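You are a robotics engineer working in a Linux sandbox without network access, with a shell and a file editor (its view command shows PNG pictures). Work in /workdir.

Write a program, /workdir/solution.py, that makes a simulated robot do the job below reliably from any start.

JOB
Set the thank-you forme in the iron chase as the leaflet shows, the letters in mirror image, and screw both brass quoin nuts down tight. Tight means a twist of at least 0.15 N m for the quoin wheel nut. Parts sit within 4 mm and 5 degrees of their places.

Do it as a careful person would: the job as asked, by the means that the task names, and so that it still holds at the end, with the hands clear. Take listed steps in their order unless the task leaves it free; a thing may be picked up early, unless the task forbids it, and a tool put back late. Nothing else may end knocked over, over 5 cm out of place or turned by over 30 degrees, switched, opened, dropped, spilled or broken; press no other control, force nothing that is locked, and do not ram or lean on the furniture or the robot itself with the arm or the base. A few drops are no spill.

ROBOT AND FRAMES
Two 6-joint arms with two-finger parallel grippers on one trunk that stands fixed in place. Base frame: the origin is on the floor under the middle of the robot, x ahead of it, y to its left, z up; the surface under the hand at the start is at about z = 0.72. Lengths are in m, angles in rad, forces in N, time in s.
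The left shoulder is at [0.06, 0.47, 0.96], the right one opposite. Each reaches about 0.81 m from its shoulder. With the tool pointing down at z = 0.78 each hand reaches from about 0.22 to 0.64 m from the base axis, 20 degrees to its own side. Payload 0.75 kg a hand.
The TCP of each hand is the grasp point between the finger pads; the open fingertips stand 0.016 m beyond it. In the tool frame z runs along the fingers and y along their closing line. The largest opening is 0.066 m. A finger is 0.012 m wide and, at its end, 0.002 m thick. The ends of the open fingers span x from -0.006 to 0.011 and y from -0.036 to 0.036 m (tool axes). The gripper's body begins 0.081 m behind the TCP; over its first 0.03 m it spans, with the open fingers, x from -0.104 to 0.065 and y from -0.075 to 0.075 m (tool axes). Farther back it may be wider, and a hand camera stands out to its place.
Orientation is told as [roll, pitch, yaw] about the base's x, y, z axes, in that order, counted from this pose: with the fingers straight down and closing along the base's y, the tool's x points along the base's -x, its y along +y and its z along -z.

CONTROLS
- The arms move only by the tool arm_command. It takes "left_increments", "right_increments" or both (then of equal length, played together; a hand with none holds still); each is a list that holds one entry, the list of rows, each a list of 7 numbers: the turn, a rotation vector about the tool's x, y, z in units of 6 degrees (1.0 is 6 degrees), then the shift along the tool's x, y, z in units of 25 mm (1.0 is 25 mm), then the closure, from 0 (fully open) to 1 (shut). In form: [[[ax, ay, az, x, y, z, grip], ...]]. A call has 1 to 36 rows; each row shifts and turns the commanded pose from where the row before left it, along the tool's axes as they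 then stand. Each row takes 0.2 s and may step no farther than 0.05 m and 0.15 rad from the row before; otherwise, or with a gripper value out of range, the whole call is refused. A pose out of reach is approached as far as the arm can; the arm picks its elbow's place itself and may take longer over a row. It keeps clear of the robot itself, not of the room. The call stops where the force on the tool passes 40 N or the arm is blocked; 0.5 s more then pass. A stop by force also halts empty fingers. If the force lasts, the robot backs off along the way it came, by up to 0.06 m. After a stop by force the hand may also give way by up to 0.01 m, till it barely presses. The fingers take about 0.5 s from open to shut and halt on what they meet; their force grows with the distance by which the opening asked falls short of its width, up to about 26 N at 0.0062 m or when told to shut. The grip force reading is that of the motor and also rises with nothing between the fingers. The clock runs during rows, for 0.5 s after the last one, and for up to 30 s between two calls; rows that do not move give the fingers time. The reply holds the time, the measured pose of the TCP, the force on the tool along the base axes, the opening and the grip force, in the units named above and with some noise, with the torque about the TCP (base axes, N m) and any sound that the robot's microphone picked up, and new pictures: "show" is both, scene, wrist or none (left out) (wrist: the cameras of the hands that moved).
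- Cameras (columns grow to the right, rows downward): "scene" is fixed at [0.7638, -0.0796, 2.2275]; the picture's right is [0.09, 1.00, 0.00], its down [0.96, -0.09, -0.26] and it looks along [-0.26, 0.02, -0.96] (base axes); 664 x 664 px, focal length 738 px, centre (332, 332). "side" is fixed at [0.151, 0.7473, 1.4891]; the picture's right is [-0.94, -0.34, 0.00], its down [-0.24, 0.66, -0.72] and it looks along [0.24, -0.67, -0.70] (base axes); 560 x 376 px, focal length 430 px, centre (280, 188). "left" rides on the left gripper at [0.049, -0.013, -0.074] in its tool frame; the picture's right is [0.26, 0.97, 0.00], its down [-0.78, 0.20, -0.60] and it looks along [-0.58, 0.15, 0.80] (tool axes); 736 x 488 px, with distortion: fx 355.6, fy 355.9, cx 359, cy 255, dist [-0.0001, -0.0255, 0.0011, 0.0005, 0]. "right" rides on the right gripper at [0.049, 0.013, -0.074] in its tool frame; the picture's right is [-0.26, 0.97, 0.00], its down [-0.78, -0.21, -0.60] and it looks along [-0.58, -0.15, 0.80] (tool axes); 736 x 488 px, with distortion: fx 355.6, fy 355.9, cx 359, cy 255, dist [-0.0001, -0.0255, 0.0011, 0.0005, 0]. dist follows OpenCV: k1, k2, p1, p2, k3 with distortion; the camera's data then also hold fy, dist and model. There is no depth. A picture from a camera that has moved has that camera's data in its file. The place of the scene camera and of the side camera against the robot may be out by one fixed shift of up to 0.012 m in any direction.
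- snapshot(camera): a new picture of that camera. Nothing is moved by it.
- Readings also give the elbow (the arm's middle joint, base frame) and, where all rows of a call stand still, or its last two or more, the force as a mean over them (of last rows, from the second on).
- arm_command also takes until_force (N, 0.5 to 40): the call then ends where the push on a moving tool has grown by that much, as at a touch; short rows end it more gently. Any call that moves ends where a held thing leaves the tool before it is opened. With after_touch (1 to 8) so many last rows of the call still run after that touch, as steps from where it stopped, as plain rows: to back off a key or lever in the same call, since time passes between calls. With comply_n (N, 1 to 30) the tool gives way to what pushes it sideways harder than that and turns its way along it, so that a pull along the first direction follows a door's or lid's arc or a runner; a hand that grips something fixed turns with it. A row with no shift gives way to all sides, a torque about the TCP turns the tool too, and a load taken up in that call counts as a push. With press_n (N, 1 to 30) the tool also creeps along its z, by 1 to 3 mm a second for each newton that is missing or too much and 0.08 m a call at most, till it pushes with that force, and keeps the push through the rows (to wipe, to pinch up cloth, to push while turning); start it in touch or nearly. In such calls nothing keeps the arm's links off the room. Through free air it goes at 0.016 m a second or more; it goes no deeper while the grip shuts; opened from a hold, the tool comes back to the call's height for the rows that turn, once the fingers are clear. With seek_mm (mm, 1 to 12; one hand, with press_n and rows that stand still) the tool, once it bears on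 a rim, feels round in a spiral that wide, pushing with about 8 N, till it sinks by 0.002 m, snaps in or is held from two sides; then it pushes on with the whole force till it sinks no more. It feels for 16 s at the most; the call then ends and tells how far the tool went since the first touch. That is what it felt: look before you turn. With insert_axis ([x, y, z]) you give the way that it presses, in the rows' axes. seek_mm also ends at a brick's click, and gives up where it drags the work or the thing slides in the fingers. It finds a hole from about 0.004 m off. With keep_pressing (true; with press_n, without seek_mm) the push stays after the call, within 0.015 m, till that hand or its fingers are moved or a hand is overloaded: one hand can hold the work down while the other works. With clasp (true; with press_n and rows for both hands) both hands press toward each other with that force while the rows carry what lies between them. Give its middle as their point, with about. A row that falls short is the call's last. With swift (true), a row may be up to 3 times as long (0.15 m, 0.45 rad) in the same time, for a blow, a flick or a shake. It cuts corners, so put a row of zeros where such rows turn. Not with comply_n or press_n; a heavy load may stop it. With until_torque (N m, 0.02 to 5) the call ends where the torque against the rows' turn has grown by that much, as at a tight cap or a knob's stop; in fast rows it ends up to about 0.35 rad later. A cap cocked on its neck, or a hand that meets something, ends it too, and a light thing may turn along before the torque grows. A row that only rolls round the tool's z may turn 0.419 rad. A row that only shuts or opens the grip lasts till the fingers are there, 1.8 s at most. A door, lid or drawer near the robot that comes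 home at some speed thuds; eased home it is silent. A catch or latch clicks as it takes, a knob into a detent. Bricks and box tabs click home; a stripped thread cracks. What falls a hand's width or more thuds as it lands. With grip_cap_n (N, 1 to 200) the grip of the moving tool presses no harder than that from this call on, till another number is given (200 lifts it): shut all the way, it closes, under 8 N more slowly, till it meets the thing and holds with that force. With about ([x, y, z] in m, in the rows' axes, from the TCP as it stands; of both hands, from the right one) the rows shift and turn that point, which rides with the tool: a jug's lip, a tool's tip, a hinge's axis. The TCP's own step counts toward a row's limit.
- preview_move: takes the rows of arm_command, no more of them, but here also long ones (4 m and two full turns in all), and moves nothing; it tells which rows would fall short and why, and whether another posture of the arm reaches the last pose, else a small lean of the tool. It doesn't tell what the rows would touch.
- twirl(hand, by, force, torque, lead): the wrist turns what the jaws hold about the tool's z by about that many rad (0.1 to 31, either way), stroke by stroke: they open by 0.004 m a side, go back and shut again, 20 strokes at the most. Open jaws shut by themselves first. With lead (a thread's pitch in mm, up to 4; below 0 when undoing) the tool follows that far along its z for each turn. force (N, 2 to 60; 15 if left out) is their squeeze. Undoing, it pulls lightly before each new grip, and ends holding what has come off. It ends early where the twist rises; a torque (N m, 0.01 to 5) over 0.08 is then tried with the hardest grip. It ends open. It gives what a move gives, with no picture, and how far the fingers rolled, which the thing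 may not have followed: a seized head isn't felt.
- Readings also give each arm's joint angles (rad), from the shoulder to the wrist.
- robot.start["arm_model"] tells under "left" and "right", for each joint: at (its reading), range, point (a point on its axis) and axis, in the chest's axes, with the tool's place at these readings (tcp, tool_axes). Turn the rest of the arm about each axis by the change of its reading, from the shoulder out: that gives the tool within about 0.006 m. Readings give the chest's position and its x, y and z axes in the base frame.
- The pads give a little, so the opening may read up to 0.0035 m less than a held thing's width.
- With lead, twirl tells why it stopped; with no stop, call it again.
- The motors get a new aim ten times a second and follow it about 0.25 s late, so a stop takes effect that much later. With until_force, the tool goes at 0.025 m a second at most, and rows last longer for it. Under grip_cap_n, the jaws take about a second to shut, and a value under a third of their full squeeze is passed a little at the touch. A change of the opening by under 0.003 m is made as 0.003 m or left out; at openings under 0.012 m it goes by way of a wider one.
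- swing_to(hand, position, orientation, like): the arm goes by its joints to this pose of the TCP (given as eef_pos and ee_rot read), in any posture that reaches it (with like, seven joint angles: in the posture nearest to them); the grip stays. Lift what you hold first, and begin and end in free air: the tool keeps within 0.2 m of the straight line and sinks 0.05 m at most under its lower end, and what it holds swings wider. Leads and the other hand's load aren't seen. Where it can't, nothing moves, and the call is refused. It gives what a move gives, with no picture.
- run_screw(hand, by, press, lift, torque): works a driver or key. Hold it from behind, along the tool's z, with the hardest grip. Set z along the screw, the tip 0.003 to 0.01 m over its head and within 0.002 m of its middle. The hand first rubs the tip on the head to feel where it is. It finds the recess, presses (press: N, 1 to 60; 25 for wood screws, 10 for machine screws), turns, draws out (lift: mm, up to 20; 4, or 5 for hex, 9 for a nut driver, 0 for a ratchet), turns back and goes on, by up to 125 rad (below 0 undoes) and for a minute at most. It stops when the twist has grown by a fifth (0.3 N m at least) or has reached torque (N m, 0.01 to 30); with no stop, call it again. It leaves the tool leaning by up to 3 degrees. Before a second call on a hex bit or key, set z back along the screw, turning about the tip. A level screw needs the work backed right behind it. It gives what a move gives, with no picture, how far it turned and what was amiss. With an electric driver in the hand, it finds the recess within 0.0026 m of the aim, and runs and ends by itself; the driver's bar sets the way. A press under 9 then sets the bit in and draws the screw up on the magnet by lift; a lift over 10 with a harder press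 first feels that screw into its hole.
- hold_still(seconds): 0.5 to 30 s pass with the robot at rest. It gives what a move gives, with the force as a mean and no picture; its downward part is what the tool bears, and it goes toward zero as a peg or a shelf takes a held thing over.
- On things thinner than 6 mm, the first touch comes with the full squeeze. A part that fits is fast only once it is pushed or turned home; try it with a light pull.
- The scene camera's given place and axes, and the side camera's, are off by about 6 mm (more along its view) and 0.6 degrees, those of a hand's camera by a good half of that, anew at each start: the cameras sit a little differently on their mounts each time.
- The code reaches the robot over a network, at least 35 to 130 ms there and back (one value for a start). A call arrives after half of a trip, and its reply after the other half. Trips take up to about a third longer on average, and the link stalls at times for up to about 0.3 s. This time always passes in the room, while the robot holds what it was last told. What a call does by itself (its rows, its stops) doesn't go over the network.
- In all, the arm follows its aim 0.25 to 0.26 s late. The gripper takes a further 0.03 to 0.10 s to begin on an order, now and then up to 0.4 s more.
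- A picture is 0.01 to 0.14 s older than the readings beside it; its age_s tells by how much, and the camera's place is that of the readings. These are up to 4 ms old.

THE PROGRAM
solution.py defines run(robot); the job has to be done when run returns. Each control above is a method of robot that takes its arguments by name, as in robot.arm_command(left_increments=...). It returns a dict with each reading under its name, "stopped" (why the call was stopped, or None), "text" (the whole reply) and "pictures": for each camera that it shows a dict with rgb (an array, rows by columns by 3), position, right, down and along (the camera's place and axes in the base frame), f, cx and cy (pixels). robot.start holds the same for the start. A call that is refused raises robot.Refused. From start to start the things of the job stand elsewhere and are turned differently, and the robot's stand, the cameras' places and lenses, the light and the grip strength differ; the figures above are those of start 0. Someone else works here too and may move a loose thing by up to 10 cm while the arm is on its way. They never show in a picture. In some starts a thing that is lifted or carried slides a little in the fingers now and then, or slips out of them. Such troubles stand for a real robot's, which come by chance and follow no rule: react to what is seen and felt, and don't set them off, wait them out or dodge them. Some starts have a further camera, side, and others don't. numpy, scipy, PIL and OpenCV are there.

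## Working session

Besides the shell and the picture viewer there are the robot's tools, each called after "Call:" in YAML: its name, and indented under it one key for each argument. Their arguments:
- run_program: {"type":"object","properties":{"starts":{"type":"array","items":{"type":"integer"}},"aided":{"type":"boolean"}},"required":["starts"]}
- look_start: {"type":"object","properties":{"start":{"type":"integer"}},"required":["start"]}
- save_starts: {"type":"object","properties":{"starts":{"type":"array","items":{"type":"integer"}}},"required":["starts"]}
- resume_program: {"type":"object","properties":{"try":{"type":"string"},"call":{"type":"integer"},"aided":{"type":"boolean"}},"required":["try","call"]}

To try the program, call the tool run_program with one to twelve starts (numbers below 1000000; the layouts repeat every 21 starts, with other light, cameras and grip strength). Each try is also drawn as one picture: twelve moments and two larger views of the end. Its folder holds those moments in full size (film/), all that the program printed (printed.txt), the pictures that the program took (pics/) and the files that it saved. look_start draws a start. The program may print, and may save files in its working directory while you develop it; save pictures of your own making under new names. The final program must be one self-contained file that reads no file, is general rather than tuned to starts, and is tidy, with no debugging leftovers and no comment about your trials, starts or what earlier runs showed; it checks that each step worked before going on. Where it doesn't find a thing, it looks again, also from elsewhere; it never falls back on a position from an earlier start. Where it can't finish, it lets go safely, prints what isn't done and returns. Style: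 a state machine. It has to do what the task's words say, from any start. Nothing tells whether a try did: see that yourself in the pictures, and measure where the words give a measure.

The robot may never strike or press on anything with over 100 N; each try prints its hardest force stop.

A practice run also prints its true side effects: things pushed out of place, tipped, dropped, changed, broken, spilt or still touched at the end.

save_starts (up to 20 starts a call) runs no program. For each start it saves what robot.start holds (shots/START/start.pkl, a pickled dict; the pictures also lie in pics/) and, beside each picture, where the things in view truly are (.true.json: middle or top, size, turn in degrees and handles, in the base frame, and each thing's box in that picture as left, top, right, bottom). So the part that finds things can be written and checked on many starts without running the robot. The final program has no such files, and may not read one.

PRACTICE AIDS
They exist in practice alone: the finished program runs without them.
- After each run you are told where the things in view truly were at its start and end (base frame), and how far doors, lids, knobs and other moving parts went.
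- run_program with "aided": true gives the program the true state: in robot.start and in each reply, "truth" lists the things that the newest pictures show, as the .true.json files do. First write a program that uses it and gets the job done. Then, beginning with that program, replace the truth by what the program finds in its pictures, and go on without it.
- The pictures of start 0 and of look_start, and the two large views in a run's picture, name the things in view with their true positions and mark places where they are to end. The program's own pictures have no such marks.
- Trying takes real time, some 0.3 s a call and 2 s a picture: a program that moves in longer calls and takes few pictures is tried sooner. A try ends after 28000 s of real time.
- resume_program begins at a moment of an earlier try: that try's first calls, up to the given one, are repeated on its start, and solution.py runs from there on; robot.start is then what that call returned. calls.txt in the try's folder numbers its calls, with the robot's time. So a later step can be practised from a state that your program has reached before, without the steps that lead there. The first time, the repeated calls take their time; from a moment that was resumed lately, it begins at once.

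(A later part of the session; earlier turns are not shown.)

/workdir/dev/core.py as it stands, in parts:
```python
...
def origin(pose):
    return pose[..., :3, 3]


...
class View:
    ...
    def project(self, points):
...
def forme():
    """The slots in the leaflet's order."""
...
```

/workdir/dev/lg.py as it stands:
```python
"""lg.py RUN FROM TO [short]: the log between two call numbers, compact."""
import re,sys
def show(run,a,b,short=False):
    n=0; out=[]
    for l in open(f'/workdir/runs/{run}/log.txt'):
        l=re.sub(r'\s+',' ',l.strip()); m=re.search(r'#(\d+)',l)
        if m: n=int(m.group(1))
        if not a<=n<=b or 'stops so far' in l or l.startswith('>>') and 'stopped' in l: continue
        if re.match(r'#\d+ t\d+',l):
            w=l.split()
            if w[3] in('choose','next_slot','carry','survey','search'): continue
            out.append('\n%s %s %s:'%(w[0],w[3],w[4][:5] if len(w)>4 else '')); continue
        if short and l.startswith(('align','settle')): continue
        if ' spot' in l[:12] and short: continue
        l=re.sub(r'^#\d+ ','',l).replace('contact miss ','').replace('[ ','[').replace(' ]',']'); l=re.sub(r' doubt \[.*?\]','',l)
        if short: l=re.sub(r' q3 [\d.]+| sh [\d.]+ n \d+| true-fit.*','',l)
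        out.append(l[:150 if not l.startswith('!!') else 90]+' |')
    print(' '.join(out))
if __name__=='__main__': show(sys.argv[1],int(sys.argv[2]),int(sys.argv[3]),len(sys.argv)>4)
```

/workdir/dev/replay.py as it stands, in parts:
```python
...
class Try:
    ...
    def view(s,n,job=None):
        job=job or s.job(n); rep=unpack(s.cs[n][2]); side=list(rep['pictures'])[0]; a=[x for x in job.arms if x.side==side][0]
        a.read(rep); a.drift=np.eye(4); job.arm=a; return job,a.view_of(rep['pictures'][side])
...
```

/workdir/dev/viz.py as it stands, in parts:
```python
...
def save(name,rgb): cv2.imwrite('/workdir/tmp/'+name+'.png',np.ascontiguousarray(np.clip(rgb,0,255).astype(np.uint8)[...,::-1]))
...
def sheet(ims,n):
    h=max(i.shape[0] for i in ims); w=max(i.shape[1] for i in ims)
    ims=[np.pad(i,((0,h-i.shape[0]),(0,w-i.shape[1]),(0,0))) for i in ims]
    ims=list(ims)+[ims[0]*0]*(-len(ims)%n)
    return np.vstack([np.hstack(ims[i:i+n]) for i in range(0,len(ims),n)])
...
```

```bash
cd /workdir/dev; cat t86.py; cat t87.py; ls /workdir/runs/026_start120 /workdir/runs/026_start120/pics | head -30; cat ../src/60_parts.py
```

```text
"""t86.py RUN n...: small sheet of hand pictures."""
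from replay import *
from core import *
T=Try(sys.argv[1]); ims=[]
for n in map(int,sys.argv[2:]):
    while not T.cs[n][2].get('pictures'): n+=1
    j,v=T.view(n); im=cv2.resize(viz.pic(v)[:400],None,fx=.75,fy=.75,interpolation=cv2.INTER_AREA); cv2.putText(im,str(n),(5,20),0,.7,(255,255,0),2); ims.append(im)
viz.save('a',viz.sheet(ims,2))
from replay import *
from core import *
T=Try(sys.argv[1]); ims=[]
for a in sys.argv[2:]:
    n,k=map(int,a.split(':'))
    while not T.cs[n][2].get('pictures'): n+=1
    j,v=T.view(n); j.align(v); sl=forme()[k]; pose=j.room.chase@sl.pose
    th=[t for s,t in j.room.placed.items() if np.allclose(s.pose,sl.pose)]
    bl=j.room.blockers(*th)
    im=edges_pic(v,sl.kind.shape,pose,bl,s=2); c=(v.project(origin(pose)[None])[0]*2).astype(int); c=np.clip(c,[270,230],[1472-270,976-230])
    im=im[c[1]-230:c[1]+230,c[0]-270:c[0]+270].copy(); cv2.putText(im,a+j.arm.side,(5,20),0,.7,(255,255,0),2); ims.append(im)
    P=moved(pose,np.array([[x,y,14] for y in (-14,-4,0,4,14) for x in (-40,0,40)])); col=v.colours(P).reshape(5,3,3).mean(1); print(a,j.arm.side,col.round().tolist(),(col@RED).round())
viz.save('a',viz.sheet(ims,2))
/workdir/runs/026_start120:
calls.pkl
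calls.txt
film
film.png
log.txt
pics
printed.txt
solution.py
states.pkl

/workdir/runs/026_start120/pics:
000_left.json
000_left.png
000_right.json
000_right.png
000_scene.json
000_scene.png
000_side.json
000_side.png
006_scene.json
006_scene.png
010_left.json
010_left.png
014_left.json
014_left.png
018_left.json
018_left.png
022_left.json
022_left.png
# --------------------------------------------------------------- the parts

def mirrored(half):
    return np.r_[half, np.multiply(half, [-1, 1])[::-1]]


def half_turned(half):
    return np.r_[half, np.negative(half)]


def quartered(quarter):
    return mirrored(np.r_[quarter, np.multiply(quarter, [1, -1])[::-1]])


# For each block its width, then its face's outline and holes as seen from above: (right, up), clockwise.
GLYPHS = {
    "T": (25, mirrored([(10.5, 18.7), (10.5, 12.3), (3.2, 12.3), (3.2, -18.7)])),
    "H": (30, quartered([(6.6, 3.2), (6.6, 18.7), (12.9, 18.7)])),
    "A": (32, mirrored([(3.5, 18.6), (14.1, -18.6), (7.3, -18.6), (4.7, -10.3)]), mirrored([(0, 6.5), (3.1, -4.9)])),
    "N": (30, half_turned([(-13.2, 18.5), (-7, 18.5), (-7, -6.6), (6.4, 18.5), (13.2, 18.5)])),
    "K": (27, [(-11.5, 18.6), (-4.8, 18.6), (5.3, 3), (5.3, 18.6), (11.5, 18.6), (11.5, -18.6), (5.3, -18.6), (5.3, -3), (1.9, -3),
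               (-4.8, -18.6), (-11.5, -18.6), (-2.3, 3.5)]),
    "Y": (28, mirrored([(0, 6.3), (5.2, 18.7), (12.1, 18.7), (3.2, -2.8), (3.2, -18.7)])),
    "O": (31, quartered([(0, 18.6), (6.9, 16.8), (12.3, 11.2), (14, 0)]),
          quartered([(0, 12.3), (3.7, 11.2), (6.8, 8.1), (7.5, 0)])),
    "U": (29, mirrored([(0, -12.2), (3.3, -11.3), (5.5, -8.8), (6.3, -5.7), (6.3, 18.7), (12.6, 18.7), (12.6, -6.3), (10.8, -12.3),
                        (6.4, -16.8), (0, -18.6)])),
    "heart": (28, mirrored([(0, 7), (2.7, 9.2), (5.8, 10), (9.4, 9), (11.7, 6.1), (12.1, 2.7), (11, -0.1),
                            (0, -12.9)])),
    "E": (24, [(-10, 18.5), (10, 18.5), (10, -18.5), (-10, -18.5), (-10, -12.2), (3.7, -12.2), (3.7, -3.1), (-8, -3.1),
               (-8, 3.1), (3.7, 3.1), (3.7, 12.2), (-10, 12.2)]),
    "L": (23, [(3.1, 18.6), (9.2, 18.6), (9.2, -18.6), (-9.2, -18.6), (-9.2, -12.5), (3.1, -12.5)]),
}
STENCIL_STEP = 0.5
QUOIN_HOLE = 9.4
QUOIN_ENDS = np.array([[88.0, 0, 0], [-88.0, 0, 0]])
NUT_HOLE = 8.4


def stencil_of(*layers):
    """A picture (rows along x) of polygons, each painted with its value over the ones before."""
    half = int(max(length(np.array(polygon)).max() for polygon, _ in layers) / STENCIL_STEP) + 4
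    image = np.zeros((2 * half + 1, 2 * half + 1), np.float32)
    for polygon, value in layers:
        cv2.fillPoly(image, [np.round((polygon[:, ::-1] / STENCIL_STEP + half) * 16).astype(np.int32)], value, shift=4)
    return image


class Kind:
    """A kind of part: its size and edges, and a stencil that is 1 where it has its tint and -1 where it has not.

    A tint is the logarithm of red over green and of green over blue, less the table's; without one, dark counts.
    """

    def __init__(self, name, size, period, rims, tint, stencil, stencil_z, body=()):
        self.name, self.size, self.period, self.rims, self.body = name, size, period, rims, list(body)
        self.tint, self.stencil, self.stencil_z = tint, stencil, stencil_z
        stride = max(2, len(stencil) // 60)
        inner = np.abs(cv2.blur(stencil, (3, 3))) > 0.99
        rows, columns = (axis * stride for axis in np.nonzero(inner[::stride, ::stride]))
        self.spots = np.c_[(np.c_[rows, columns] - len(stencil) // 2) * STENCIL_STEP, np.full(len(rows), stencil_z)]
        self.tinted = stencil[rows, columns] > 0

    def shape(self, eye, whole=False):
        """The edges that show from the eye; whole, also those that need a bare background."""
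        outlines = [outline.silhouette(eye, depth) for outline, depth in self.rims + self.body * whole]
        return sum(outlines[1:], outlines[0])

    def kernel(self, yaw, step):
        """The stencil, turned and coarsened, with weights that sum to 1 on the tint and to -1 off it."""
        middle, half = len(self.stencil) // 2, int(len(self.stencil) * STENCIL_STEP / step / 2) + 1
        warp = cv2.getRotationMatrix2D((middle, middle), np.degrees(yaw), STENCIL_STEP / step) + [0, 0, half - middle]
        kernel = cv2.warpAffine(cv2.blur(self.stencil, (3, 3)), warp, (2 * half + 1, 2 * half + 1))
        on, off = np.maximum(kernel, 0), np.maximum(-kernel, 0)
        return on / on.sum() - off / off.sum()


def block_kind(name, width, face, *holes):
    face, *holes = (np.array(polygon, float)[::-1, ::-1] * [1, -1] for polygon in (face, *holes))
    rims = [(rim(polygon, 23, 2, GREEN), 3) for polygon in [face] + [hole[::-1] for hole in holes]]
    stencil = stencil_of((rectangle(42, width), 1), (face, -1), *((hole, 1) for hole in holes))
    return Kind(name, (42, width, 23), np.pi if name in "HNO" else 2 * np.pi, rims, (0.235, 0.39), stencil, 22,
                [(rim(rectangle(42, width), 20, 2, -YELLOW), 20)])


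def bar_kind(name, long, wide, tint, contrast):
    stencil = stencil_of((rectangle(long + 24, wide + 24), -1), (rectangle(long + 8, wide + 8), 0),
                         (rectangle(long, wide), 1))
    return Kind(name, (long, wide, 14), np.pi, [(rim(rectangle(long, wide), 14, 3, -contrast), 14)], tint, stencil, 7)


BLOCKS = {name: block_kind(name, *glyph) for name, glyph in GLYPHS.items()}
WIDE = bar_kind("wide furniture", 144, 27, (0.145, 0.27), YELLOW)
NARROW = bar_kind("narrow furniture", 150, 16, (0.23, 0.14), RED - 0.15 * BRIGHT)
REGLET = bar_kind("reglet", 144, 12, (0.8, 0.05), RED)
QUOIN = Kind("quoin", (176, 26, 14), np.pi,
             [(rim(rectangle(176, 26), 14, 3, BRIGHT, True), 0), (rim(circle(QUOIN_HOLE, 24), 14, 2, BRIGHT), 0)], None,
             stencil_of((circle(24, 16), -1), (circle(13, 16), 0), (circle(8, 16), 1)), 14)
NUT = Kind("nut", (24, 24, 8), 0,
           [(rim(circle(24, 32), 8, 3, -YELLOW), 8), (rim(circle(NUT_HOLE, 16), 8, 2, YELLOW), 0)], (0.18, 0.6),
           stencil_of((circle(44, 16), -1), (circle(32, 16), 0), (circle(23, 16), 1), (circle(11, 16), -1)), 7)
KINDS = [*BLOCKS.values(), WIDE, NARROW, REGLET, QUOIN, NUT]


@dataclass(eq=False)
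class Thing:
    kind: Kind
    pose: np.ndarray
    score: float = 0.0

    @property
    def box(self):
        return Box(self.pose, self.kind.size)

    @property
    def lies_flat(self):
        """Whether it lies on the table or on the chase's bed alone."""
        heights = moved(self.pose, np.c_[rectangle(*self.kind.size[:2]), np.zeros(4)])[:, 2]
        return np.ptp(heights) < 3.5 and heights.mean() < BED + 3

    def overlaps(self, other):
        """Whether the two cannot both be where they are taken to be."""
        def reaches(one, two):
            spine = np.outer(np.linspace(-0.5, 0.5, 21), [one.kind.size[0] - one.kind.size[1], 0, 0]) + [0, 0, 4]
            return two.box.distance(moved(one.pose, spine)).min() < one.kind.size[1] / 4
        return reaches(self, other) or reaches(other, self)

    def coincides(self, other, view):
        """Whether the two would show in much the same place in the view."""
        apart = inverse(other.pose) @ along_sight(view, self.kind, self.pose, origin(other.pose)[2])
        return (np.abs(moved(apart, np.outer([-1, 1], [np.ptp(self.kind.size[:2]) / 4, 0, 0]))[:, :2])
                < np.divide(other.kind.size[:2], 2)).all()


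def along_sight(view, kind, pose, z):
    """The pose, moved to the height z so that the part's middle stays in its place in the view."""
    sight = origin(pose @ shift(0, 0, kind.stencil_z)) - view.eye
    return shift(*sight * (z - origin(pose)[2]) / sight[2]) @ pose


def resting(kind, pose, supports, margin):
    """The pose in which a part comes to rest on the boxes under this one. Its rim, so wide, bears on nothing."""
    x, y = grid(*(np.linspace(margin - size / 2, size / 2 - margin, size // 3) for size in kind.size[:2]))
    ground = moved(pose, np.c_[x, y, 0 * x]) * [1, 1, 0] + [0, 0, TABLE]
    falls = np.min([box.crossed(ground + [0, 0, 100], ground[:, None])[:, 0] for box in supports], 0)
    flat = level(*origin(pose)[:2], TABLE, heading(pose))
    spots = np.c_[np.ones(len(x)), moved(inverse(flat), ground)[:, :2]]
    height, along, across = linprog([1, 0, 0], -spots, 100 * (np.minimum(falls, 1) - 1), bounds=(None, None)).x
    return raised(flat, height) @ turn(1, -np.arctan(along)) @ turn(0, np.arctan(across))


class Spotter:
    """Finds the parts that lie at about one height in one view."""
    STEP = 2.0

    def __init__(self, view, blockers, floor=TABLE):
        self.view, self.blockers, self.floor = view, blockers, floor
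        x, y = np.meshgrid(np.arange(126, 820, 4 * self.STEP), np.arange(-780, 740, 4 * self.STEP), indexing="ij")
        points = np.stack([x, y, np.full_like(x, floor + 14)], -1)
        clear = self.clear(points.reshape(-1, 3)).reshape(x.shape)
        left, top, wide, high = cv2.boundingRect(clear.astype(np.uint8))
        steps = np.moveaxis(np.mgrid[:4 * high + 1, :4 * wide + 1, :1], 0, -1)[:, :, 0]
        self.points = points[top, left] * [1, 1, 0] + self.STEP * steps
        self.open = self.clear(self.points.reshape(-1, 3) + [0, 0, floor + 14]).reshape(steps.shape[:2])
        self.in_view, self.maps = points[clear], {}

    def match_table(self, edge):
        """Takes the table's colour from this view, if enough of it shows."""
        middle = self.in_view[(self.in_view[:, 1] > edge) & (self.in_view[:, 1] < SURE_TABLE)]
        if len(middle) > 100:
            self.view.arm.table_colour = np.median(np.log(self.view.colours(middle) + 10), 0)

    def clear(self, points):
        """Whether these points are in view, near enough and seen steeply enough."""
        way = self.view.eye - points
        return self.view.sees(points, self.blockers) & (length(way) < 450) & (way[:, 2] > 0.65 * length(way))

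    def shades(self, points):
        """The tints (as complex numbers) and the lightness at these points."""
        red, green, blue = np.moveaxis(np.log(self.view.colours(points) + 10) - self.view.arm.table_colour, -1, 0)
        return red - green + 1j * (green - blue), green

    def tone(self, kind, points):
        """How far the colours at these points have the kind's tint, from 0 to 1; on a block, 0 is ink."""
        tints, lightness = self.shades(points)
        dark = np.clip(-lightness / 0.8, 0, 1)
        if kind.tint is None:
            return dark
        ratio = tints / complex(*kind.tint)
        tinted = np.minimum(np.abs(ratio), 1) * np.exp(-(np.angle(ratio) / 0.4) ** 2)
        return 0.5 + (tinted - dark * (1 - tinted) ** 0.5) / 2 if kind.name in BLOCKS else tinted

    def candidates(self, kind):
        """Rough poses at which the kind's stencil fits."""
        if kind.tint not in self.maps:
            tone = self.tone(kind, self.points + [0, 0, self.floor + kind.stencil_z])
            unknown = 0.5 if kind.name in BLOCKS else 0.2
            self.maps[kind.tint] = np.where(self.open, tone, unknown).astype(np.float32)
        tone = self.maps[kind.tint]
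        if (tone > 0.7).sum() < 4:
            return []
        yaws = [0.0] if kind in (QUOIN, NUT) else np.arange(0, kind.period - 0.01, np.pi / min(kind.size[0] // 2.3, 45))
        scores = np.array([cv2.filter2D(tone, -1, kind.kernel(yaw, self.STEP)) for yaw in yaws])
        best = scores.max(0)
        peaks = np.argwhere((best == ndimage.maximum_filter(best, 13)) & (best > 0.35))
        things = [Thing(kind, level(*self.points[i, j, :2], self.floor, yaws[scores[:, i, j].argmax()]), best[i, j])
                  for i, j in peaks]
        for thing in things * (kind is QUOIN):
            poses = thing.pose @ turn(2, span(np.pi / 2, 0.015))
            thing.pose = poses[edge_scores(self.view, kind.rims[0][0], poses, 1.5).argmax()]
        return things

    def on_bare_table(self, thing):
        ring = moved(thing.pose, rim(rectangle(*np.add(thing.kind.size[:2], 16)), 0, 4, BRIGHT).points)
        tints, lightness = self.shades(ring[self.view.sees(ring, self.blockers + [thing.box])])
        return ((np.abs(tints) < 0.17) & (lightness > -0.9)).sum() / max(len(tints), 1)

    def rated(self, kind, found):
        """A fitted thing, with a score from 0 to 1 for how well its edges and its colours match."""
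        thing, spots = Thing(kind, found.pose), moved(found.pose, kind.spots)
        clear, tone = self.clear(spots), self.tone(kind, spots)
        on, off = clear & kind.tinted, clear & ~kind.tinted
        in_view = self.clear(moved(found.pose, kind.rims[0][0].points)).mean()
        if min(in_view, on.sum() / kind.tinted.sum()) > (0.55 if kind.size[0] > 100 else 0.85) and off.any():
            thing.score = (tone[on].mean() - tone[off].mean()) * found.share * (0.6 + 0.4 * in_view)
        return thing

    def check(self, rough, bed):
        """The thing, fitted and rated as one that lies flat and free on the table or on the chase's bed."""
        kind, pose = rough.kind, rough.pose
        if bed.distance(origin(pose)[None])[0] < 1:
            pose = along_sight(self.view, kind, pose, BED)
        spread = [3 if kind is QUOIN else kind.size[0] / 12, 3, 0, 0, 0, 0.08 if kind.period else 0]
        thing = self.rated(kind, fit_pose([self.view], kind.shape, pose, spread, (7, 5, 4), self.blockers))
        thing.score *= min(1, self.on_bare_table(thing) / 0.7)
        return thing

    def misses(self, thing, bed):
        """Whether the thing's place is in full view and the thing is not there."""
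        return self.clear(thing.box.surface(15)).all() and self.check(thing, bed).score < 0.1

    def things(self, bed, least=0.35):
        rough = [thing for kind in KINDS for thing in self.candidates(kind)]
        rough = [thing for thing in rough if not any(
            other.kind.tint == thing.kind.tint and other.score > thing.score + 0.12
            and length(origin(other.pose - thing.pose)) < 25 for other in rough)]
        kept = []
        for thing in sorted((self.check(thing, bed) for thing in rough), key=lambda thing: -thing.score):
            if thing.score > least and not any(thing.overlaps(other) for other in kept):
                kept.append(thing)
        return kept
```

```bash
cd /workdir/dev; export OMP_NUM_THREADS=1 OPENBLAS_NUM_THREADS=1; python t86.py 026_start120 158 166 174 183
```

```text
(no output)
```

View /workdir/tmp/a.png

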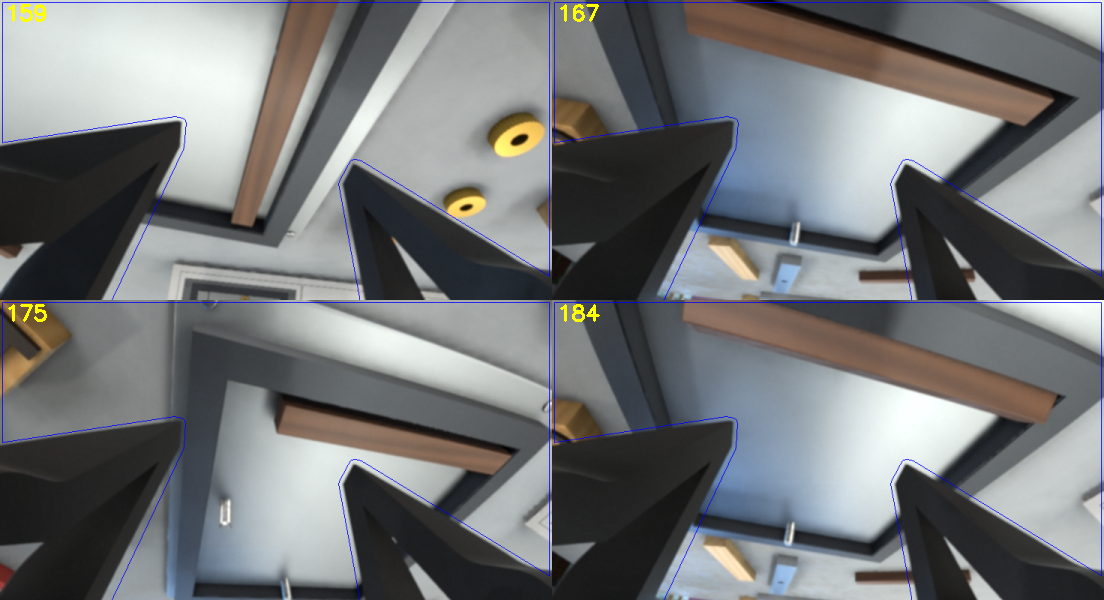

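```bash
cd /workdir/dev; export OMP_NUM_THREADS=1 OPENBLAS_NUM_THREADS=1; cat > t94.py <<'E'
"""t94.py RUN n:slot ...: crops around the slot, no overlay."""
from replay import *
from core import *
T=Try(sys.argv[1]); ims=[]
for a in sys.argv[2:]:
    n,k=map(int,a.split(':'))
    while not T.cs[n][2].get('pictures'): n+=1
    j,v=T.view(n); sl=forme()[k]; pose=j.room.chase@sl.pose
    im=cv2.resize(np.clip(v.rgb if hasattr(v,'rgb') else viz.pic(v),0,255).astype(np.uint8),None,fx=1.3,fy=1.3,interpolation=cv2.INTER_CUBIC)
    c=(v.project(origin(pose)[None])[0]*1.3).astype(int); c=np.clip(c,[330,150],[956-330,634-150])
    im=im[c[1]-150:c[1]+150,c[0]-330:c[0]+330].copy(); cv2.putText(im,str(n),(5,20),0,.7,(255,255,0),2); ims.append(im)
viz.save('a',viz.sheet(ims,2))
E
python t94.py 026_start120 166:0 174:0 183:0 213:0 222:0 230:0
```

```text
(no output)
```

View /workdir/tmp/a.png

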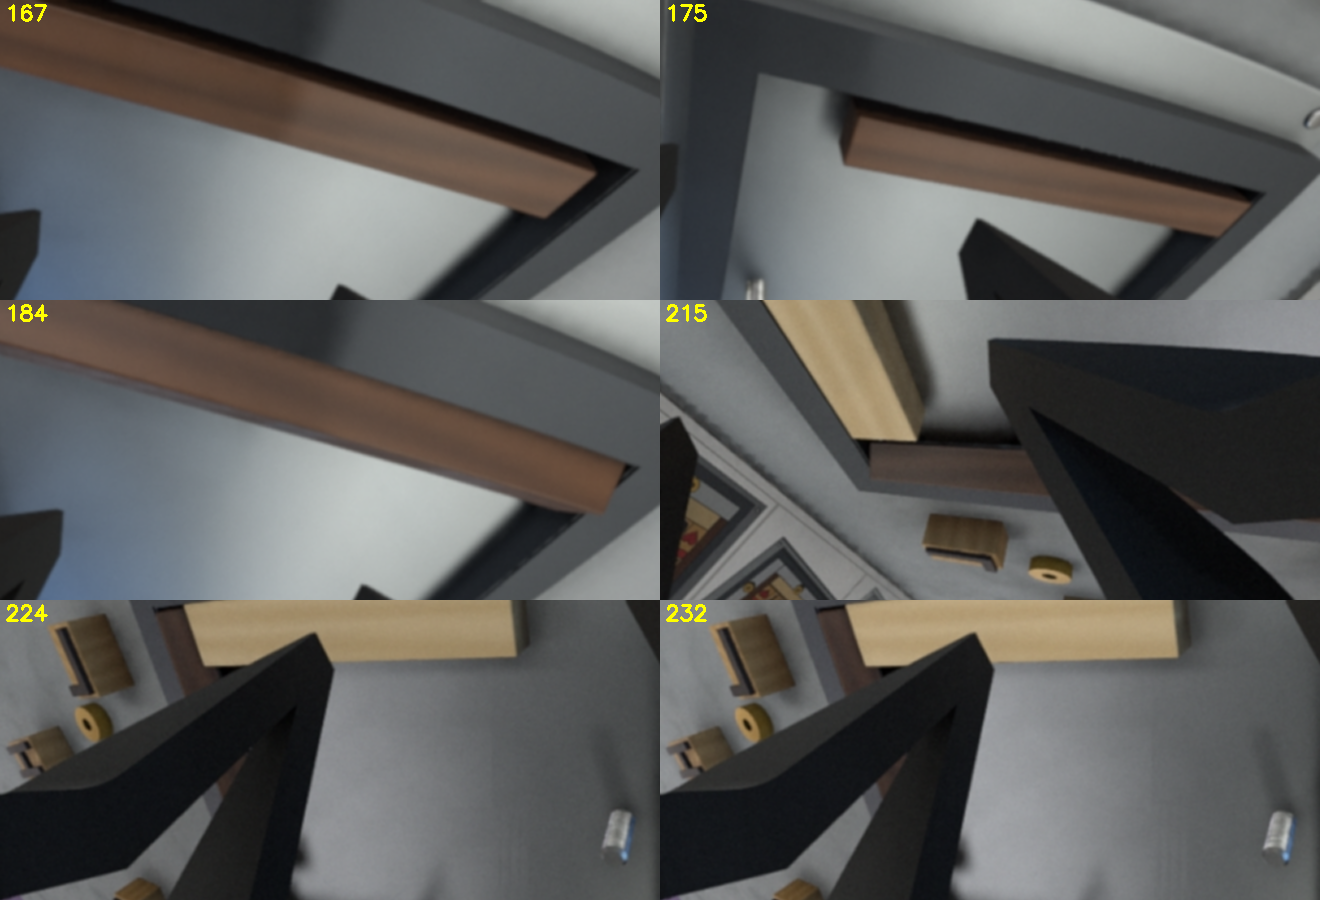

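```bash
cd /workdir; cat src/40_arm.py src/20_kinematics.py
```

```text
# -------------------------------------------------------------------- arms

CAMERA_MOUNTS = {"left": twist([49.22, -12.87, -73.51, -0.5439, -0.4184, 1.2644]),
                 "right": twist([49.21, 12.86, -74.18, -0.4482, -0.5825, 1.7592])}
# By how much each joint trails its aim: a fixed part, and a part for each unit of weight on it.
JOINT_SAG = np.array([[0.0, -5.4, 0.0, 0.0, 0.0, 0.0], [0.0, 6.3, 8.0, 26.0, 26.0, 0.0]]) / 1000
JOINT_FRICTION = np.array([[2.2, 1.1, 2.0, 2.5, 3.5, 2.8], [0.0, 5.7, 6.0, 0.0, 0.0, 0.0]]) / 1000
ROW_TURN, ROW_SHIFT, ROWS_PER_CALL = np.radians(6), 25.0, 36
JOINT_MARGIN = 0.035
STRETCHED = 1.1
HOVER = 40.0


def finger_section(back):
    """A finger's cross section this far behind its end: x from and to, y from and to beyond half the opening."""
    return -1.7 - 0.36 * back, 8.1 + 0.2 * back, 0.0, 2.3 + 0.43 * back


def both_fingers(points, opening):
    points = np.asarray(points) + [0, opening / 2, 0]
    return [points, points * [1, -1, 1]]


def finger_outline(opening):
    """The edges of both fingers that a hand's camera sees against the table."""
    lines = [((6.6, 0, 16.25), (-0.2, 0, 16.25), (0, -1, 1), 5), ((-2.7, 0.28, 13.44), (-22.9, 5.85, -42.8), (0, -1, 0), 14),
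             ((8.5, 3.18, 14.07), (16.1, 19.44, -23.6), (0, 1, 1), 12)]
    points = np.concatenate([np.linspace(start, end, count) for start, end, _, count in lines])
    along = np.concatenate([np.tile(np.subtract(end, start), (count, 1)) for start, end, _, count in lines])
    outward = np.concatenate([np.tile(way, (count, 1)) for _, _, way, count in lines])
    return Outline(np.concatenate(both_fingers(points, opening)), np.concatenate(both_fingers(along, 0)) / 10,
                   np.concatenate(both_fingers(outward, 0)), np.tile(BRIGHT, (2 * len(points), 1)),
                   np.zeros(2 * len(points), bool))


def finger_hulls(opening):
    taper = [(8.1, 0, 16.3), (-1.7, 0, 16.3), (8.1, 2.3, 16.3), (-1.7, 2.3, 16.3), (-30.4, 7.9, -64), (-30.4, 30, -64),
             (24.3, 7.9, -64), (21.1, 30, -48)]
    knuckle = [(24 * np.cos(a), y, 24 * np.sin(a) - 62) for a in np.linspace(0, 2, 8) for y in (6, 27)]
    return both_fingers(taper, opening) + both_fingers(knuckle, opening)


def finger_points(opening, backs=(0, 2, 4, 6.5, 9, 12, 15, 18, 22, 27, 35, 45)):
    """Points on both fingers, in the tool's frame."""
    points = []
    for back in backs:
        x0, x1, y0, y1 = finger_section(back)
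        points += [(x, y, TIP[2] - back) for x in np.linspace(x0, x1, 4) for y in (y0, y1)]
        points += [(x, y1 / 2, TIP[2] - back) for x in (x0, x1)]
    return np.concatenate(both_fingers(points, opening))


BODY_POINTS = np.concatenate([Box(shift(0, 0, -111), (76, 150, 30)).surface(30),
                              Box(shift(-66, 0, -121), (84, 56, 40)).surface(30),
                              Box(shift(49, 0, -100), (44, 70, 32)).surface(35),
                              Box(shift(0, 0, -60), (60, 120, 22)).surface(30),
                              Box(shift(0, 0, -220), (90, 90, 100)).surface(50)])


def hand_points(opening):
    return np.concatenate([finger_points(opening, (0, 15, 35, 48)), BODY_POINTS])


def eased(start, end, speed):
    """Steps from 0 to 1 for a move between two poses at about speed mm a row, slow at both ends."""
    change = untwist(inverse(start) @ end)
    count = int(max(length(change[:3]) / speed, length(change[3:]) / 0.11)) + 2
    steps = np.arange(1, count + 1) / count
    return steps - 0.5 * np.sin(2 * np.pi * steps) / (2 * np.pi)


def weight_on(joints):
    """How hard the arm's own weight bears on each joint."""
    def height(q):
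        elbow = (UPPER_ARM[1] * np.cos(q[..., 1]) - UPPER_ARM[0] * np.sin(q[..., 1])) / FOREARM
        return 2 * elbow + np.cos(q[..., 1] + q[..., 2]) + 0.3 * forward("left", q)[..., 2, 2]

    return (height(joints[..., None, :] + 1e-4 * np.eye(6)) - height(joints)[..., None]) / 1e-4


class Setback(Exception):
    """A step did not work out."""


class Arm:
    """One arm. Its poses are true ones: the readings, corrected by what its camera has shown.

    The errors hold in every posture; the drift is what is left of them just where the arm is.
    """

    def __init__(self, robot, side):
        self.robot, self.side = robot, side
        self.errors, self.drift = np.zeros(8), np.eye(4)
        self.mount = CAMERA_MOUNTS[side]
        self.trim = np.zeros((2, 6))
        self.read(robot.start)
        self.aim, self.asked_opening = self.reading, self.opening
        self.blank, self.table_colour = None, np.full(3, np.log(130))
        self.load, self.in_hand = None, None
        self.parked = False

    def read(self, reply):
        self.reply = reply
        rotation = Rotation.from_euler("xyz", reply[self.side + "_ee_rot"]).as_matrix() @ DOWN[:3, :3]
        self.reading = frame(rotation, np.array(reply[self.side + "_eef_pos"]) * 1000)
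        self.joints = backward(self.side, self.reading)
        self.opening = reply[self.side + "_grip_width"] * 1000
        self.torque = -np.dot(reply[self.side + "_ft_torque"], self.reading[:3, 2])

    @property
    def pose(self):
        return self.drift @ forward(self.side, self.joints + self.errors[:6])

    def extent(self):
        """Points on the hand and on its load, in the tool's frame."""
        points = hand_points(max(self.opening, self.asked_opening))
        return np.concatenate([points, Box(self.in_hand, self.load.kind.size).surface(12)]) if self.load else points

    def joints_for(self, poses):
        return backward(self.side, inverse(self.drift) @ poses) - self.errors[:6]

    def camera(self, joints, errors):
        """The camera's pose for errors in the six joints and in its own tilt about the fingertips."""
        tilt = shift(*TIP) @ turn(0, errors[..., 6]) @ turn(1, errors[..., 7]) @ shift(*-TIP)
        return forward(self.side, joints + errors[..., :6]) @ tilt @ self.mount

    def slack(self, poses):
        return slack_of(self.joints_for(poses))

    def strain(self, poses, margin=JOINT_MARGIN):
        """What it costs to work in these poses: more where the arm is stretched and unsteady, endless out of reach."""
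        joints = self.joints_for(poses)
        able = slack_of(joints) > margin
        able[able] = self.slack(raised(poses[able], HOVER)) > margin
        return np.where(able, 12 * np.maximum(0, 0.9 - joints[..., 2]) ** 2, np.inf)

    def lead(self, joints, ways):
        """How far the aims must lie beyond these joint angles, for joints that go up (1), down (-1) or stay (0)."""
        weight = weight_on(joints)
        return (JOINT_SAG[0] + JOINT_SAG[1] * weight + ways * (JOINT_FRICTION[0] + JOINT_FRICTION[1] * np.abs(weight))
                + self.trim.mean(0) + ways * (self.trim[1] - self.trim[0]) / 2)

    def anchor(self):
        """Makes the pose that the rows count from a known one."""
        aim = forward(self.side, self.joints + self.lead(self.joints, 0))
        with suppress(self.robot.Refused):
            self.read(self.robot.swing_to(hand=self.side, position=(origin(aim) / 1000).tolist(),
                                          orientation=Rotation.from_matrix((aim @ DOWN)[:3, :3]).as_euler("xyz").tolist(),
                                          like=list(self.reply[self.side + "_joint angles"])))
            self.aim = aim

    def send(self, aims, **options):
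        """Plays joint aims, one row each, with more rows wherever a step would be too long."""
        rows, last = [], backward(self.side, self.aim)
        for aim in np.clip(aims, JOINT_LOW + 0.002, JOINT_HIGH - 0.002):
            way = forward(self.side, np.linspace(last, aim, 5))
            steps = 4 * np.array([untwist(step) for step in inverse(way[:-1]) @ way[1:]])
            count = int(max(length(steps[:, :3]).max() / 45, length(steps[:, 3:]).max() / 0.14,
                            abs(aim[2] - last[2]) / 0.06 * (aim[2] < STRETCHED))) + 1
            for pose in forward(self.side, np.linspace(last, aim, count + 1)[1:]):
                step = untwist(inverse(self.aim) @ pose)
                rows.append([*(step[3:] / ROW_TURN).tolist(), *(step[:3] / ROW_SHIFT).tolist(),
                             float(np.clip(1 - self.asked_opening / FULL_OPENING, 0, 1))])
                self.aim = pose
            last = aim
        for first in range(0, len(rows), ROWS_PER_CALL):
            self.read(self.robot.arm_command(**{self.side + "_increments": [rows[first:first + ROWS_PER_CALL]]}, **options))
            if self.reply["stopped"]:
                self.aim = self.reading
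                raise Setback(self.reply["stopped"])

    def stay(self, rows=1, **options):
        self.send(np.tile(backward(self.side, self.aim), (rows, 1)), **options)

    def follow(self, poses, free=True, rest=0, **options):
        """Runs along the poses, each joint's aim leading by its friction. Moves through free air trim that lead."""
        path = np.vstack([self.joints, self.joints_for(poses)])
        pace = np.diff(path, axis=0) * min(len(poses), 8)
        ways = np.sign(pace) * (np.abs(pace) > 0.0012)
        aims = np.vstack([path[0] + self.lead(path[0], ways[0]), path[1:] + self.lead(path[1:], ways)])
        self.send(np.vstack([aims] + [aims[-1]] * rest), **options)
        if free:
            left = np.clip(path[-1] - self.joints, -0.006, 0.006)
            self.trim = np.clip(self.trim + 0.3 * left * [ways[-1] < 0, ways[-1] > 0], -0.012, 0.012)

    def glide(self, end, speed=10, **options):
        self.follow(straight(self.pose, end, eased(self.pose, end, speed)), **options)

    def miss(self, target):
        """How far the fingertips are from a pose, with its turn counted at 100 mm."""
        return max(length(tip_of(self.pose) - tip_of(target)), 100 * length(untwist(inverse(self.pose) @ target)[3:]))

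    def settle(self, target, within, tries=3):
        for _ in range(tries):
            if self.miss(target) > within:
                self.follow(target[None])

    def height_over(self, target):
        return tip_of(self.pose)[2] - tip_of(target)[2]

    def descend(self, target, within=3.0):
        """Goes down to a pose, with a second push if need be, and says whether it got there."""
        self.glide(target, 4, free=False)
        if self.height_over(target) > 2:
            self.follow(raised(target, -1.5)[None], free=False)
        return self.height_over(target) < within

    def peck(self, target, rise, tries=4):
        """Comes down to a pose, rising and aiming anew for as long as something is in the way."""
        aim = target
        for attempt in range(tries):
            if attempt:
                self.glide(raised(aim, rise), 5)
                self.settle(raised(aim, rise), 1.5, 2)
            self.glide(aim, 4, free=False)
            miss = tip_of(self.pose) - tip_of(target)
            if miss[2] < 3.5:
                return True
            aim = shift(*-0.5 * miss[:2], 0) @ aim
        return False

    def held_down(self):
        """Whether what the fingers hold stays where it is under a light pull."""
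        start = self.pose
        self.glide(raised(start, 7), free=False)
        held = self.height_over(start) < 3.5
        if held:
            self.glide(start, free=False)
        return held

    def wring(self, poses, piece, torque):
        """Turns along the poses, a piece at a time, and counts the pieces that end against so much twist."""
        firm = 0
        for first in range(1, len(poses), piece):
            self.follow(poses[first:first + piece], free=False)
            firm += self.torque > torque
            if firm == 3 or length(tip_of(self.pose) - tip_of(poses[first:first + piece][-1])) > 4:
                break
        return firm

    def grip(self, opening):
        self.asked_opening = opening
        self.stay(3)

    def picture(self):
        self.stay(show="wrist")
        return self.reply["pictures"][self.side]

    def view_of(self, picture):
        view = View(picture, self.drift @ self.camera(self.joints, self.errors))
        view.arm, view.joints = self, self.joints
        for hull in finger_hulls(self.opening):
            view.hide(moved(self.pose, hull), 4)
        return view

    def look(self):
        return self.view_of(self.picture())

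    def find_mount(self, picture):
        """Finds the camera's place on the hand from a picture of the open fingers."""
        nominal = CAMERA_MOUNTS[self.side]
        outline = finger_outline(self.opening).placed(inverse(nominal))
        found = fit_pose([View(picture, np.eye(4))], lambda eye: outline, np.eye(4),
                         [3, 3, 3, 0.003, 0.003, 0.003], (40, 30, 20, 12, 8, 5, 3, 3))
        if found.share > 0.75:
            self.mount = nominal @ inverse(found.pose)
        self.blank = self.view_of(picture)
        self.blank.pose = self.mount
        return found.share > 0.75
# -------------------------------------------------------------- kinematics

SHOULDERS = {"left": np.array([60.0, 470.0, 960.0]), "right": np.array([60.0, -470.0, 960.0])}
UPPER_ARM = (59.55, 300.0)
FOREARM = 300.0
HAND = 199.7
JOINT_LOW = np.array([-3.054, -1.815, 0.38, -3.054, 0.2, -3.054])
JOINT_HIGH = np.array([3.054, 1.2217, 3.106, 3.054, 2.199, 3.054])
DOWN = turn(1, np.pi)
FULL_OPENING = 66.0
TIP = np.array([3.2, 0.0, 16.25])


def forward(side, joints):
    """Pose of the tool for the joint angles."""
    q = np.moveaxis(np.asarray(joints), -1, 0)
    return (shift(*SHOULDERS[side]) @ turn(2, q[0]) @ turn(1, q[1]) @ shift(UPPER_ARM[0], 0, UPPER_ARM[1])
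            @ turn(1, q[2] - np.pi / 2) @ shift(FOREARM, 0, 0) @ turn(0, q[3]) @ turn(1, q[4])
            @ turn(0, q[5]) @ shift(HAND, 0, 0) @ turn(1, np.pi / 2))


def wrist_of(side, pose):
    return origin(pose) - HAND * pose[..., :3, 2] - SHOULDERS[side]


def backward(side, pose):
    """Joint angles for a tool pose, elbow up; out of reach, the elbow comes out straight."""
    wrist = wrist_of(side, pose)
    upper, crook, far = np.hypot(*UPPER_ARM), np.arctan2(*UPPER_ARM), length(wrist)
    waist = np.arctan2(wrist[..., 1], wrist[..., 0])
    shoulder = (np.arccos(wrist[..., 2] / far) - crook
                - np.arccos(np.clip((upper ** 2 + far ** 2 - FOREARM ** 2) / (2 * upper * far), -1, 1)))
    elbow = np.pi + crook - np.arccos(np.clip((upper ** 2 + FOREARM ** 2 - far ** 2) / (2 * upper * FOREARM), -1, 1))
    rest = turn(1, np.pi / 2 - shoulder - elbow) @ turn(2, -waist) @ pose @ turn(1, -np.pi / 2)
    return np.stack([waist, shoulder, elbow, np.arctan2(rest[..., 1, 0], -rest[..., 2, 0]),
                     np.arccos(np.clip(rest[..., 0, 0], -1, 1)), np.arctan2(rest[..., 0, 1], rest[..., 0, 2])], -1)


def slack_of(joints):
    """How far the joints stay from their limits."""
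    return np.minimum(joints - JOINT_LOW, JOINT_HIGH - joints).min(-1)


def hand_pose(x, y, z, yaw, lean=0.0, roll=0.0):
    """Tool pose with the fingertips at a point, pointing down but for a lean towards yaw and a roll about it."""
    return level(x, y, z, yaw) @ turn(1, -np.asarray(lean)) @ turn(0, roll) @ DOWN @ shift(*-TIP)


def tip_of(pose):
    return origin(pose @ shift(*TIP))


def raised(pose, height):
    return shift(0, 0, height) @ pose


def sweep(side, start, end, steps, bulge=0.0):
    """Poses from start to end with the wrist on an arc about the shoulder and the hand turning about the vertical."""
    keys = []
    for pose in (start, end):
        wrist = wrist_of(side, pose)
        waist = np.arctan2(wrist[1], wrist[0])
        roll, pitch, yaw = Rotation.from_matrix((pose @ DOWN)[:3, :3]).as_euler("xyz")
        keys.append(np.array([waist, length(wrist[:2]), tip_of(pose)[2], wrap(yaw - waist), pitch, roll]))
    waist, radius, height, yaw, pitch, roll = (keys[0] + np.outer(steps, keys[1] - keys[0])).T
    x, y, _ = SHOULDERS[side]
    radius += bulge * np.sin(np.pi * steps)
    poses = (level(x + radius * np.cos(waist), y + radius * np.sin(waist), 0, waist + yaw)
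             @ turn(1, pitch) @ turn(0, roll) @ DOWN @ shift(0, 0, HAND))
    return raised(poses, height - tip_of(poses)[:, 2])


def straight(start, end, steps):
    """Poses from start to end with the tool on a straight line."""
    change = untwist(inverse(start) @ end)
    return np.array([start @ twist(change * step) for step in steps])
```

```bash
cd /workdir/dev; python lg.py 026_start119 135 200 s | cut -c1-600;  python lg.py 026_start119 905 990 s | cut -c1-400
```

```text
near narrow furniture moved [7.2 0.2 -0. -0. 0. -0.] | near narrow furniture moved [0.9 0.1 -0. -0. 0. -0.] | 
#135 inspect wide: 
#138 grasp wide: plan awk 1.8 right tilt 0 tip [-51.2 0. 3.] w 27 gap [12. 6.9] 538.9 -69.7 726.0 89.6d | near wide furniture moved [-0.2 -0.1 -0.1 -0. -0. -0.1] | [-1.9 0.5 -0.1] F [-4.1 0.3 4.4] tq 0.03 op 39.1 | in hand [-0.7 -0.1 -0.6 -0.2 -0.2 0.6] open 26.0 | in hand [0.1 -0. -0.2 -0.1 -0.5 0.2] open 26.0 | !! #148 carry: stopped in row 6 (right hand): the held thing left the tool; the commanded  | 
#148 recover wide: !! #150 recover: the wide furniture is not where it was | 
#150 recover wide: 
#153 retrieve wide: retrieve 0.96 [325.1 -586.2 719.8] [-0. 0. 125.3] flat | 
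#156 inspect wide: 
#159 grasp wide: plan awk 1.9 right tilt 25 tip [1.9 0. 3.6] w 27 gap [12. 6.9] 538.9 -69.7 726.0 89.6d | near wide furniture moved [1.8 -0.1 -0.2 -0. 0. -0.1] | [-0.6 0.5 0.2] F [-4.8 0.5 4.9] tq -0.07 op 39.1 | in hand [0.6 0. -0.5 -0.1 -0.2 0.2] open 26.0 | in hand [0. -0.1 -0.1 -0. -0.2 -0.] open 26.0 | !! #169 carry: stopped in row 6 (right hand): the held thing left the tool; the commanded  | 
#169 recover wide: !! #171 recover: the wide furniture is not where it was | 
#171 recover wide: 
#174 review wide: near narrow furniture moved [-1.3 0.1 0. -0. -0. 0.1] | near narrow furniture moved [-0.3 0.4 0. -0. -0. -0.] |
near heart moved [-0.1 -0.9 -0.1 -0. 0. -0.3] | push dir -0 gaps [8.8 5.2] right tilt 7 open 0 stroke 17.8 | [0.3 0.4 0.9] F [-2.5 -2.4 2.7] tq -0.03 op 0.0 | [-4. -0.3 -1.3] F [-8.8 -7.4 2.5] tq 0.05 op 0.0 | [1.1 1.1 1.5] F [9.3 8.1 -5.5] tq -0.05 op 0.0 | 
#911 nudge heart: near heart moved [9. 0.1 -0.1 0. 0. 0.2] | near heart moved [0.2 0.1 -0.1 0. -0. 0.2] | push dir 90 gaps [-0.2 5.] right tilt 13 open 0 stroke 15.0 | [-0.3 0.6 0.2] F [-6.5 -5.6 3.4] tq 0.03 op 0.0 | [-0.2 -2.8 -0.2] F [-12.6 -10.6 4.4] tq -0.04 op 0.0 | [0.9 0.3 1.1] F [11.5 9. -6.1] tq -0.02 op 0.0 | 
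#919 nudge heart: near heart moved [-0.2 5.5 -0. -0. -0. 0.2] | near heart moved [-0.2 0.6 -0. -0. -0. 0.2] | 
#921 inspect wide: !! #929 inspect: the wide furniture is not where it was | 
#929 recover wide: 
#932 retrieve wide: retrieve 0.25 [336.6 -583.3 720.] [0. -0. 117.] flat | retrieve 0.25 [340.5 -589. 720.] [0. -0. 117.] flat | retrieve 0.26 [334.5 -580.2 720.] [0. -0. 116.9] flat | 
#941 inspect wide: !! #947 inspect: the wide furniture is not where it was | 
#947 recover wide: 
#950 retrieve wide: retrieve 0.27 [338.5 -588.7 720.] [0. 0. 116.9] flat | retrieve 0.25 [336.4 -582.1 720.] [0. -0. 117.] flat | retrieve 0.26 [334.3 -580.5 720.] [0. -0. 116.9] flat | 
#959 inspect wide: !! #965 inspect: the wide furniture is not where it was | 
#965 recover wide: 
#968 review wide: near narrow furniture moved [-0.4 -1.1 0. -0. 0. -1.1] | near narrow furniture moved [-0.8 -0.4 -0. -0. -0. -0.9] | near wide furniture moved [-0.5 -0.2 -0. -0. 0. 0.] | near wide furniture moved [-0.1 -0. -0. -0. -0. 0.] | near K moved [0.4 0.2 -0. -0. -0. -0.1] | near K moved [0.4 0.3 -0. -0. -0. 0.] | near N moved [0.2 -0. 0. 0. 0. 0.] | near N moved [0.4 0. 0. 0. 0. 0.1] | ne
#971 nudge narro: near narrow furniture moved [-0.2 0.1 0. -0. 0. -0.2] | near narrow furniture moved [0.6 -0. 0.1 -0. -0. -0.1] | 
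#979 inspect wide: !! #985 inspect: the wide furniture is not where it was | 
#985 recover wide:
```

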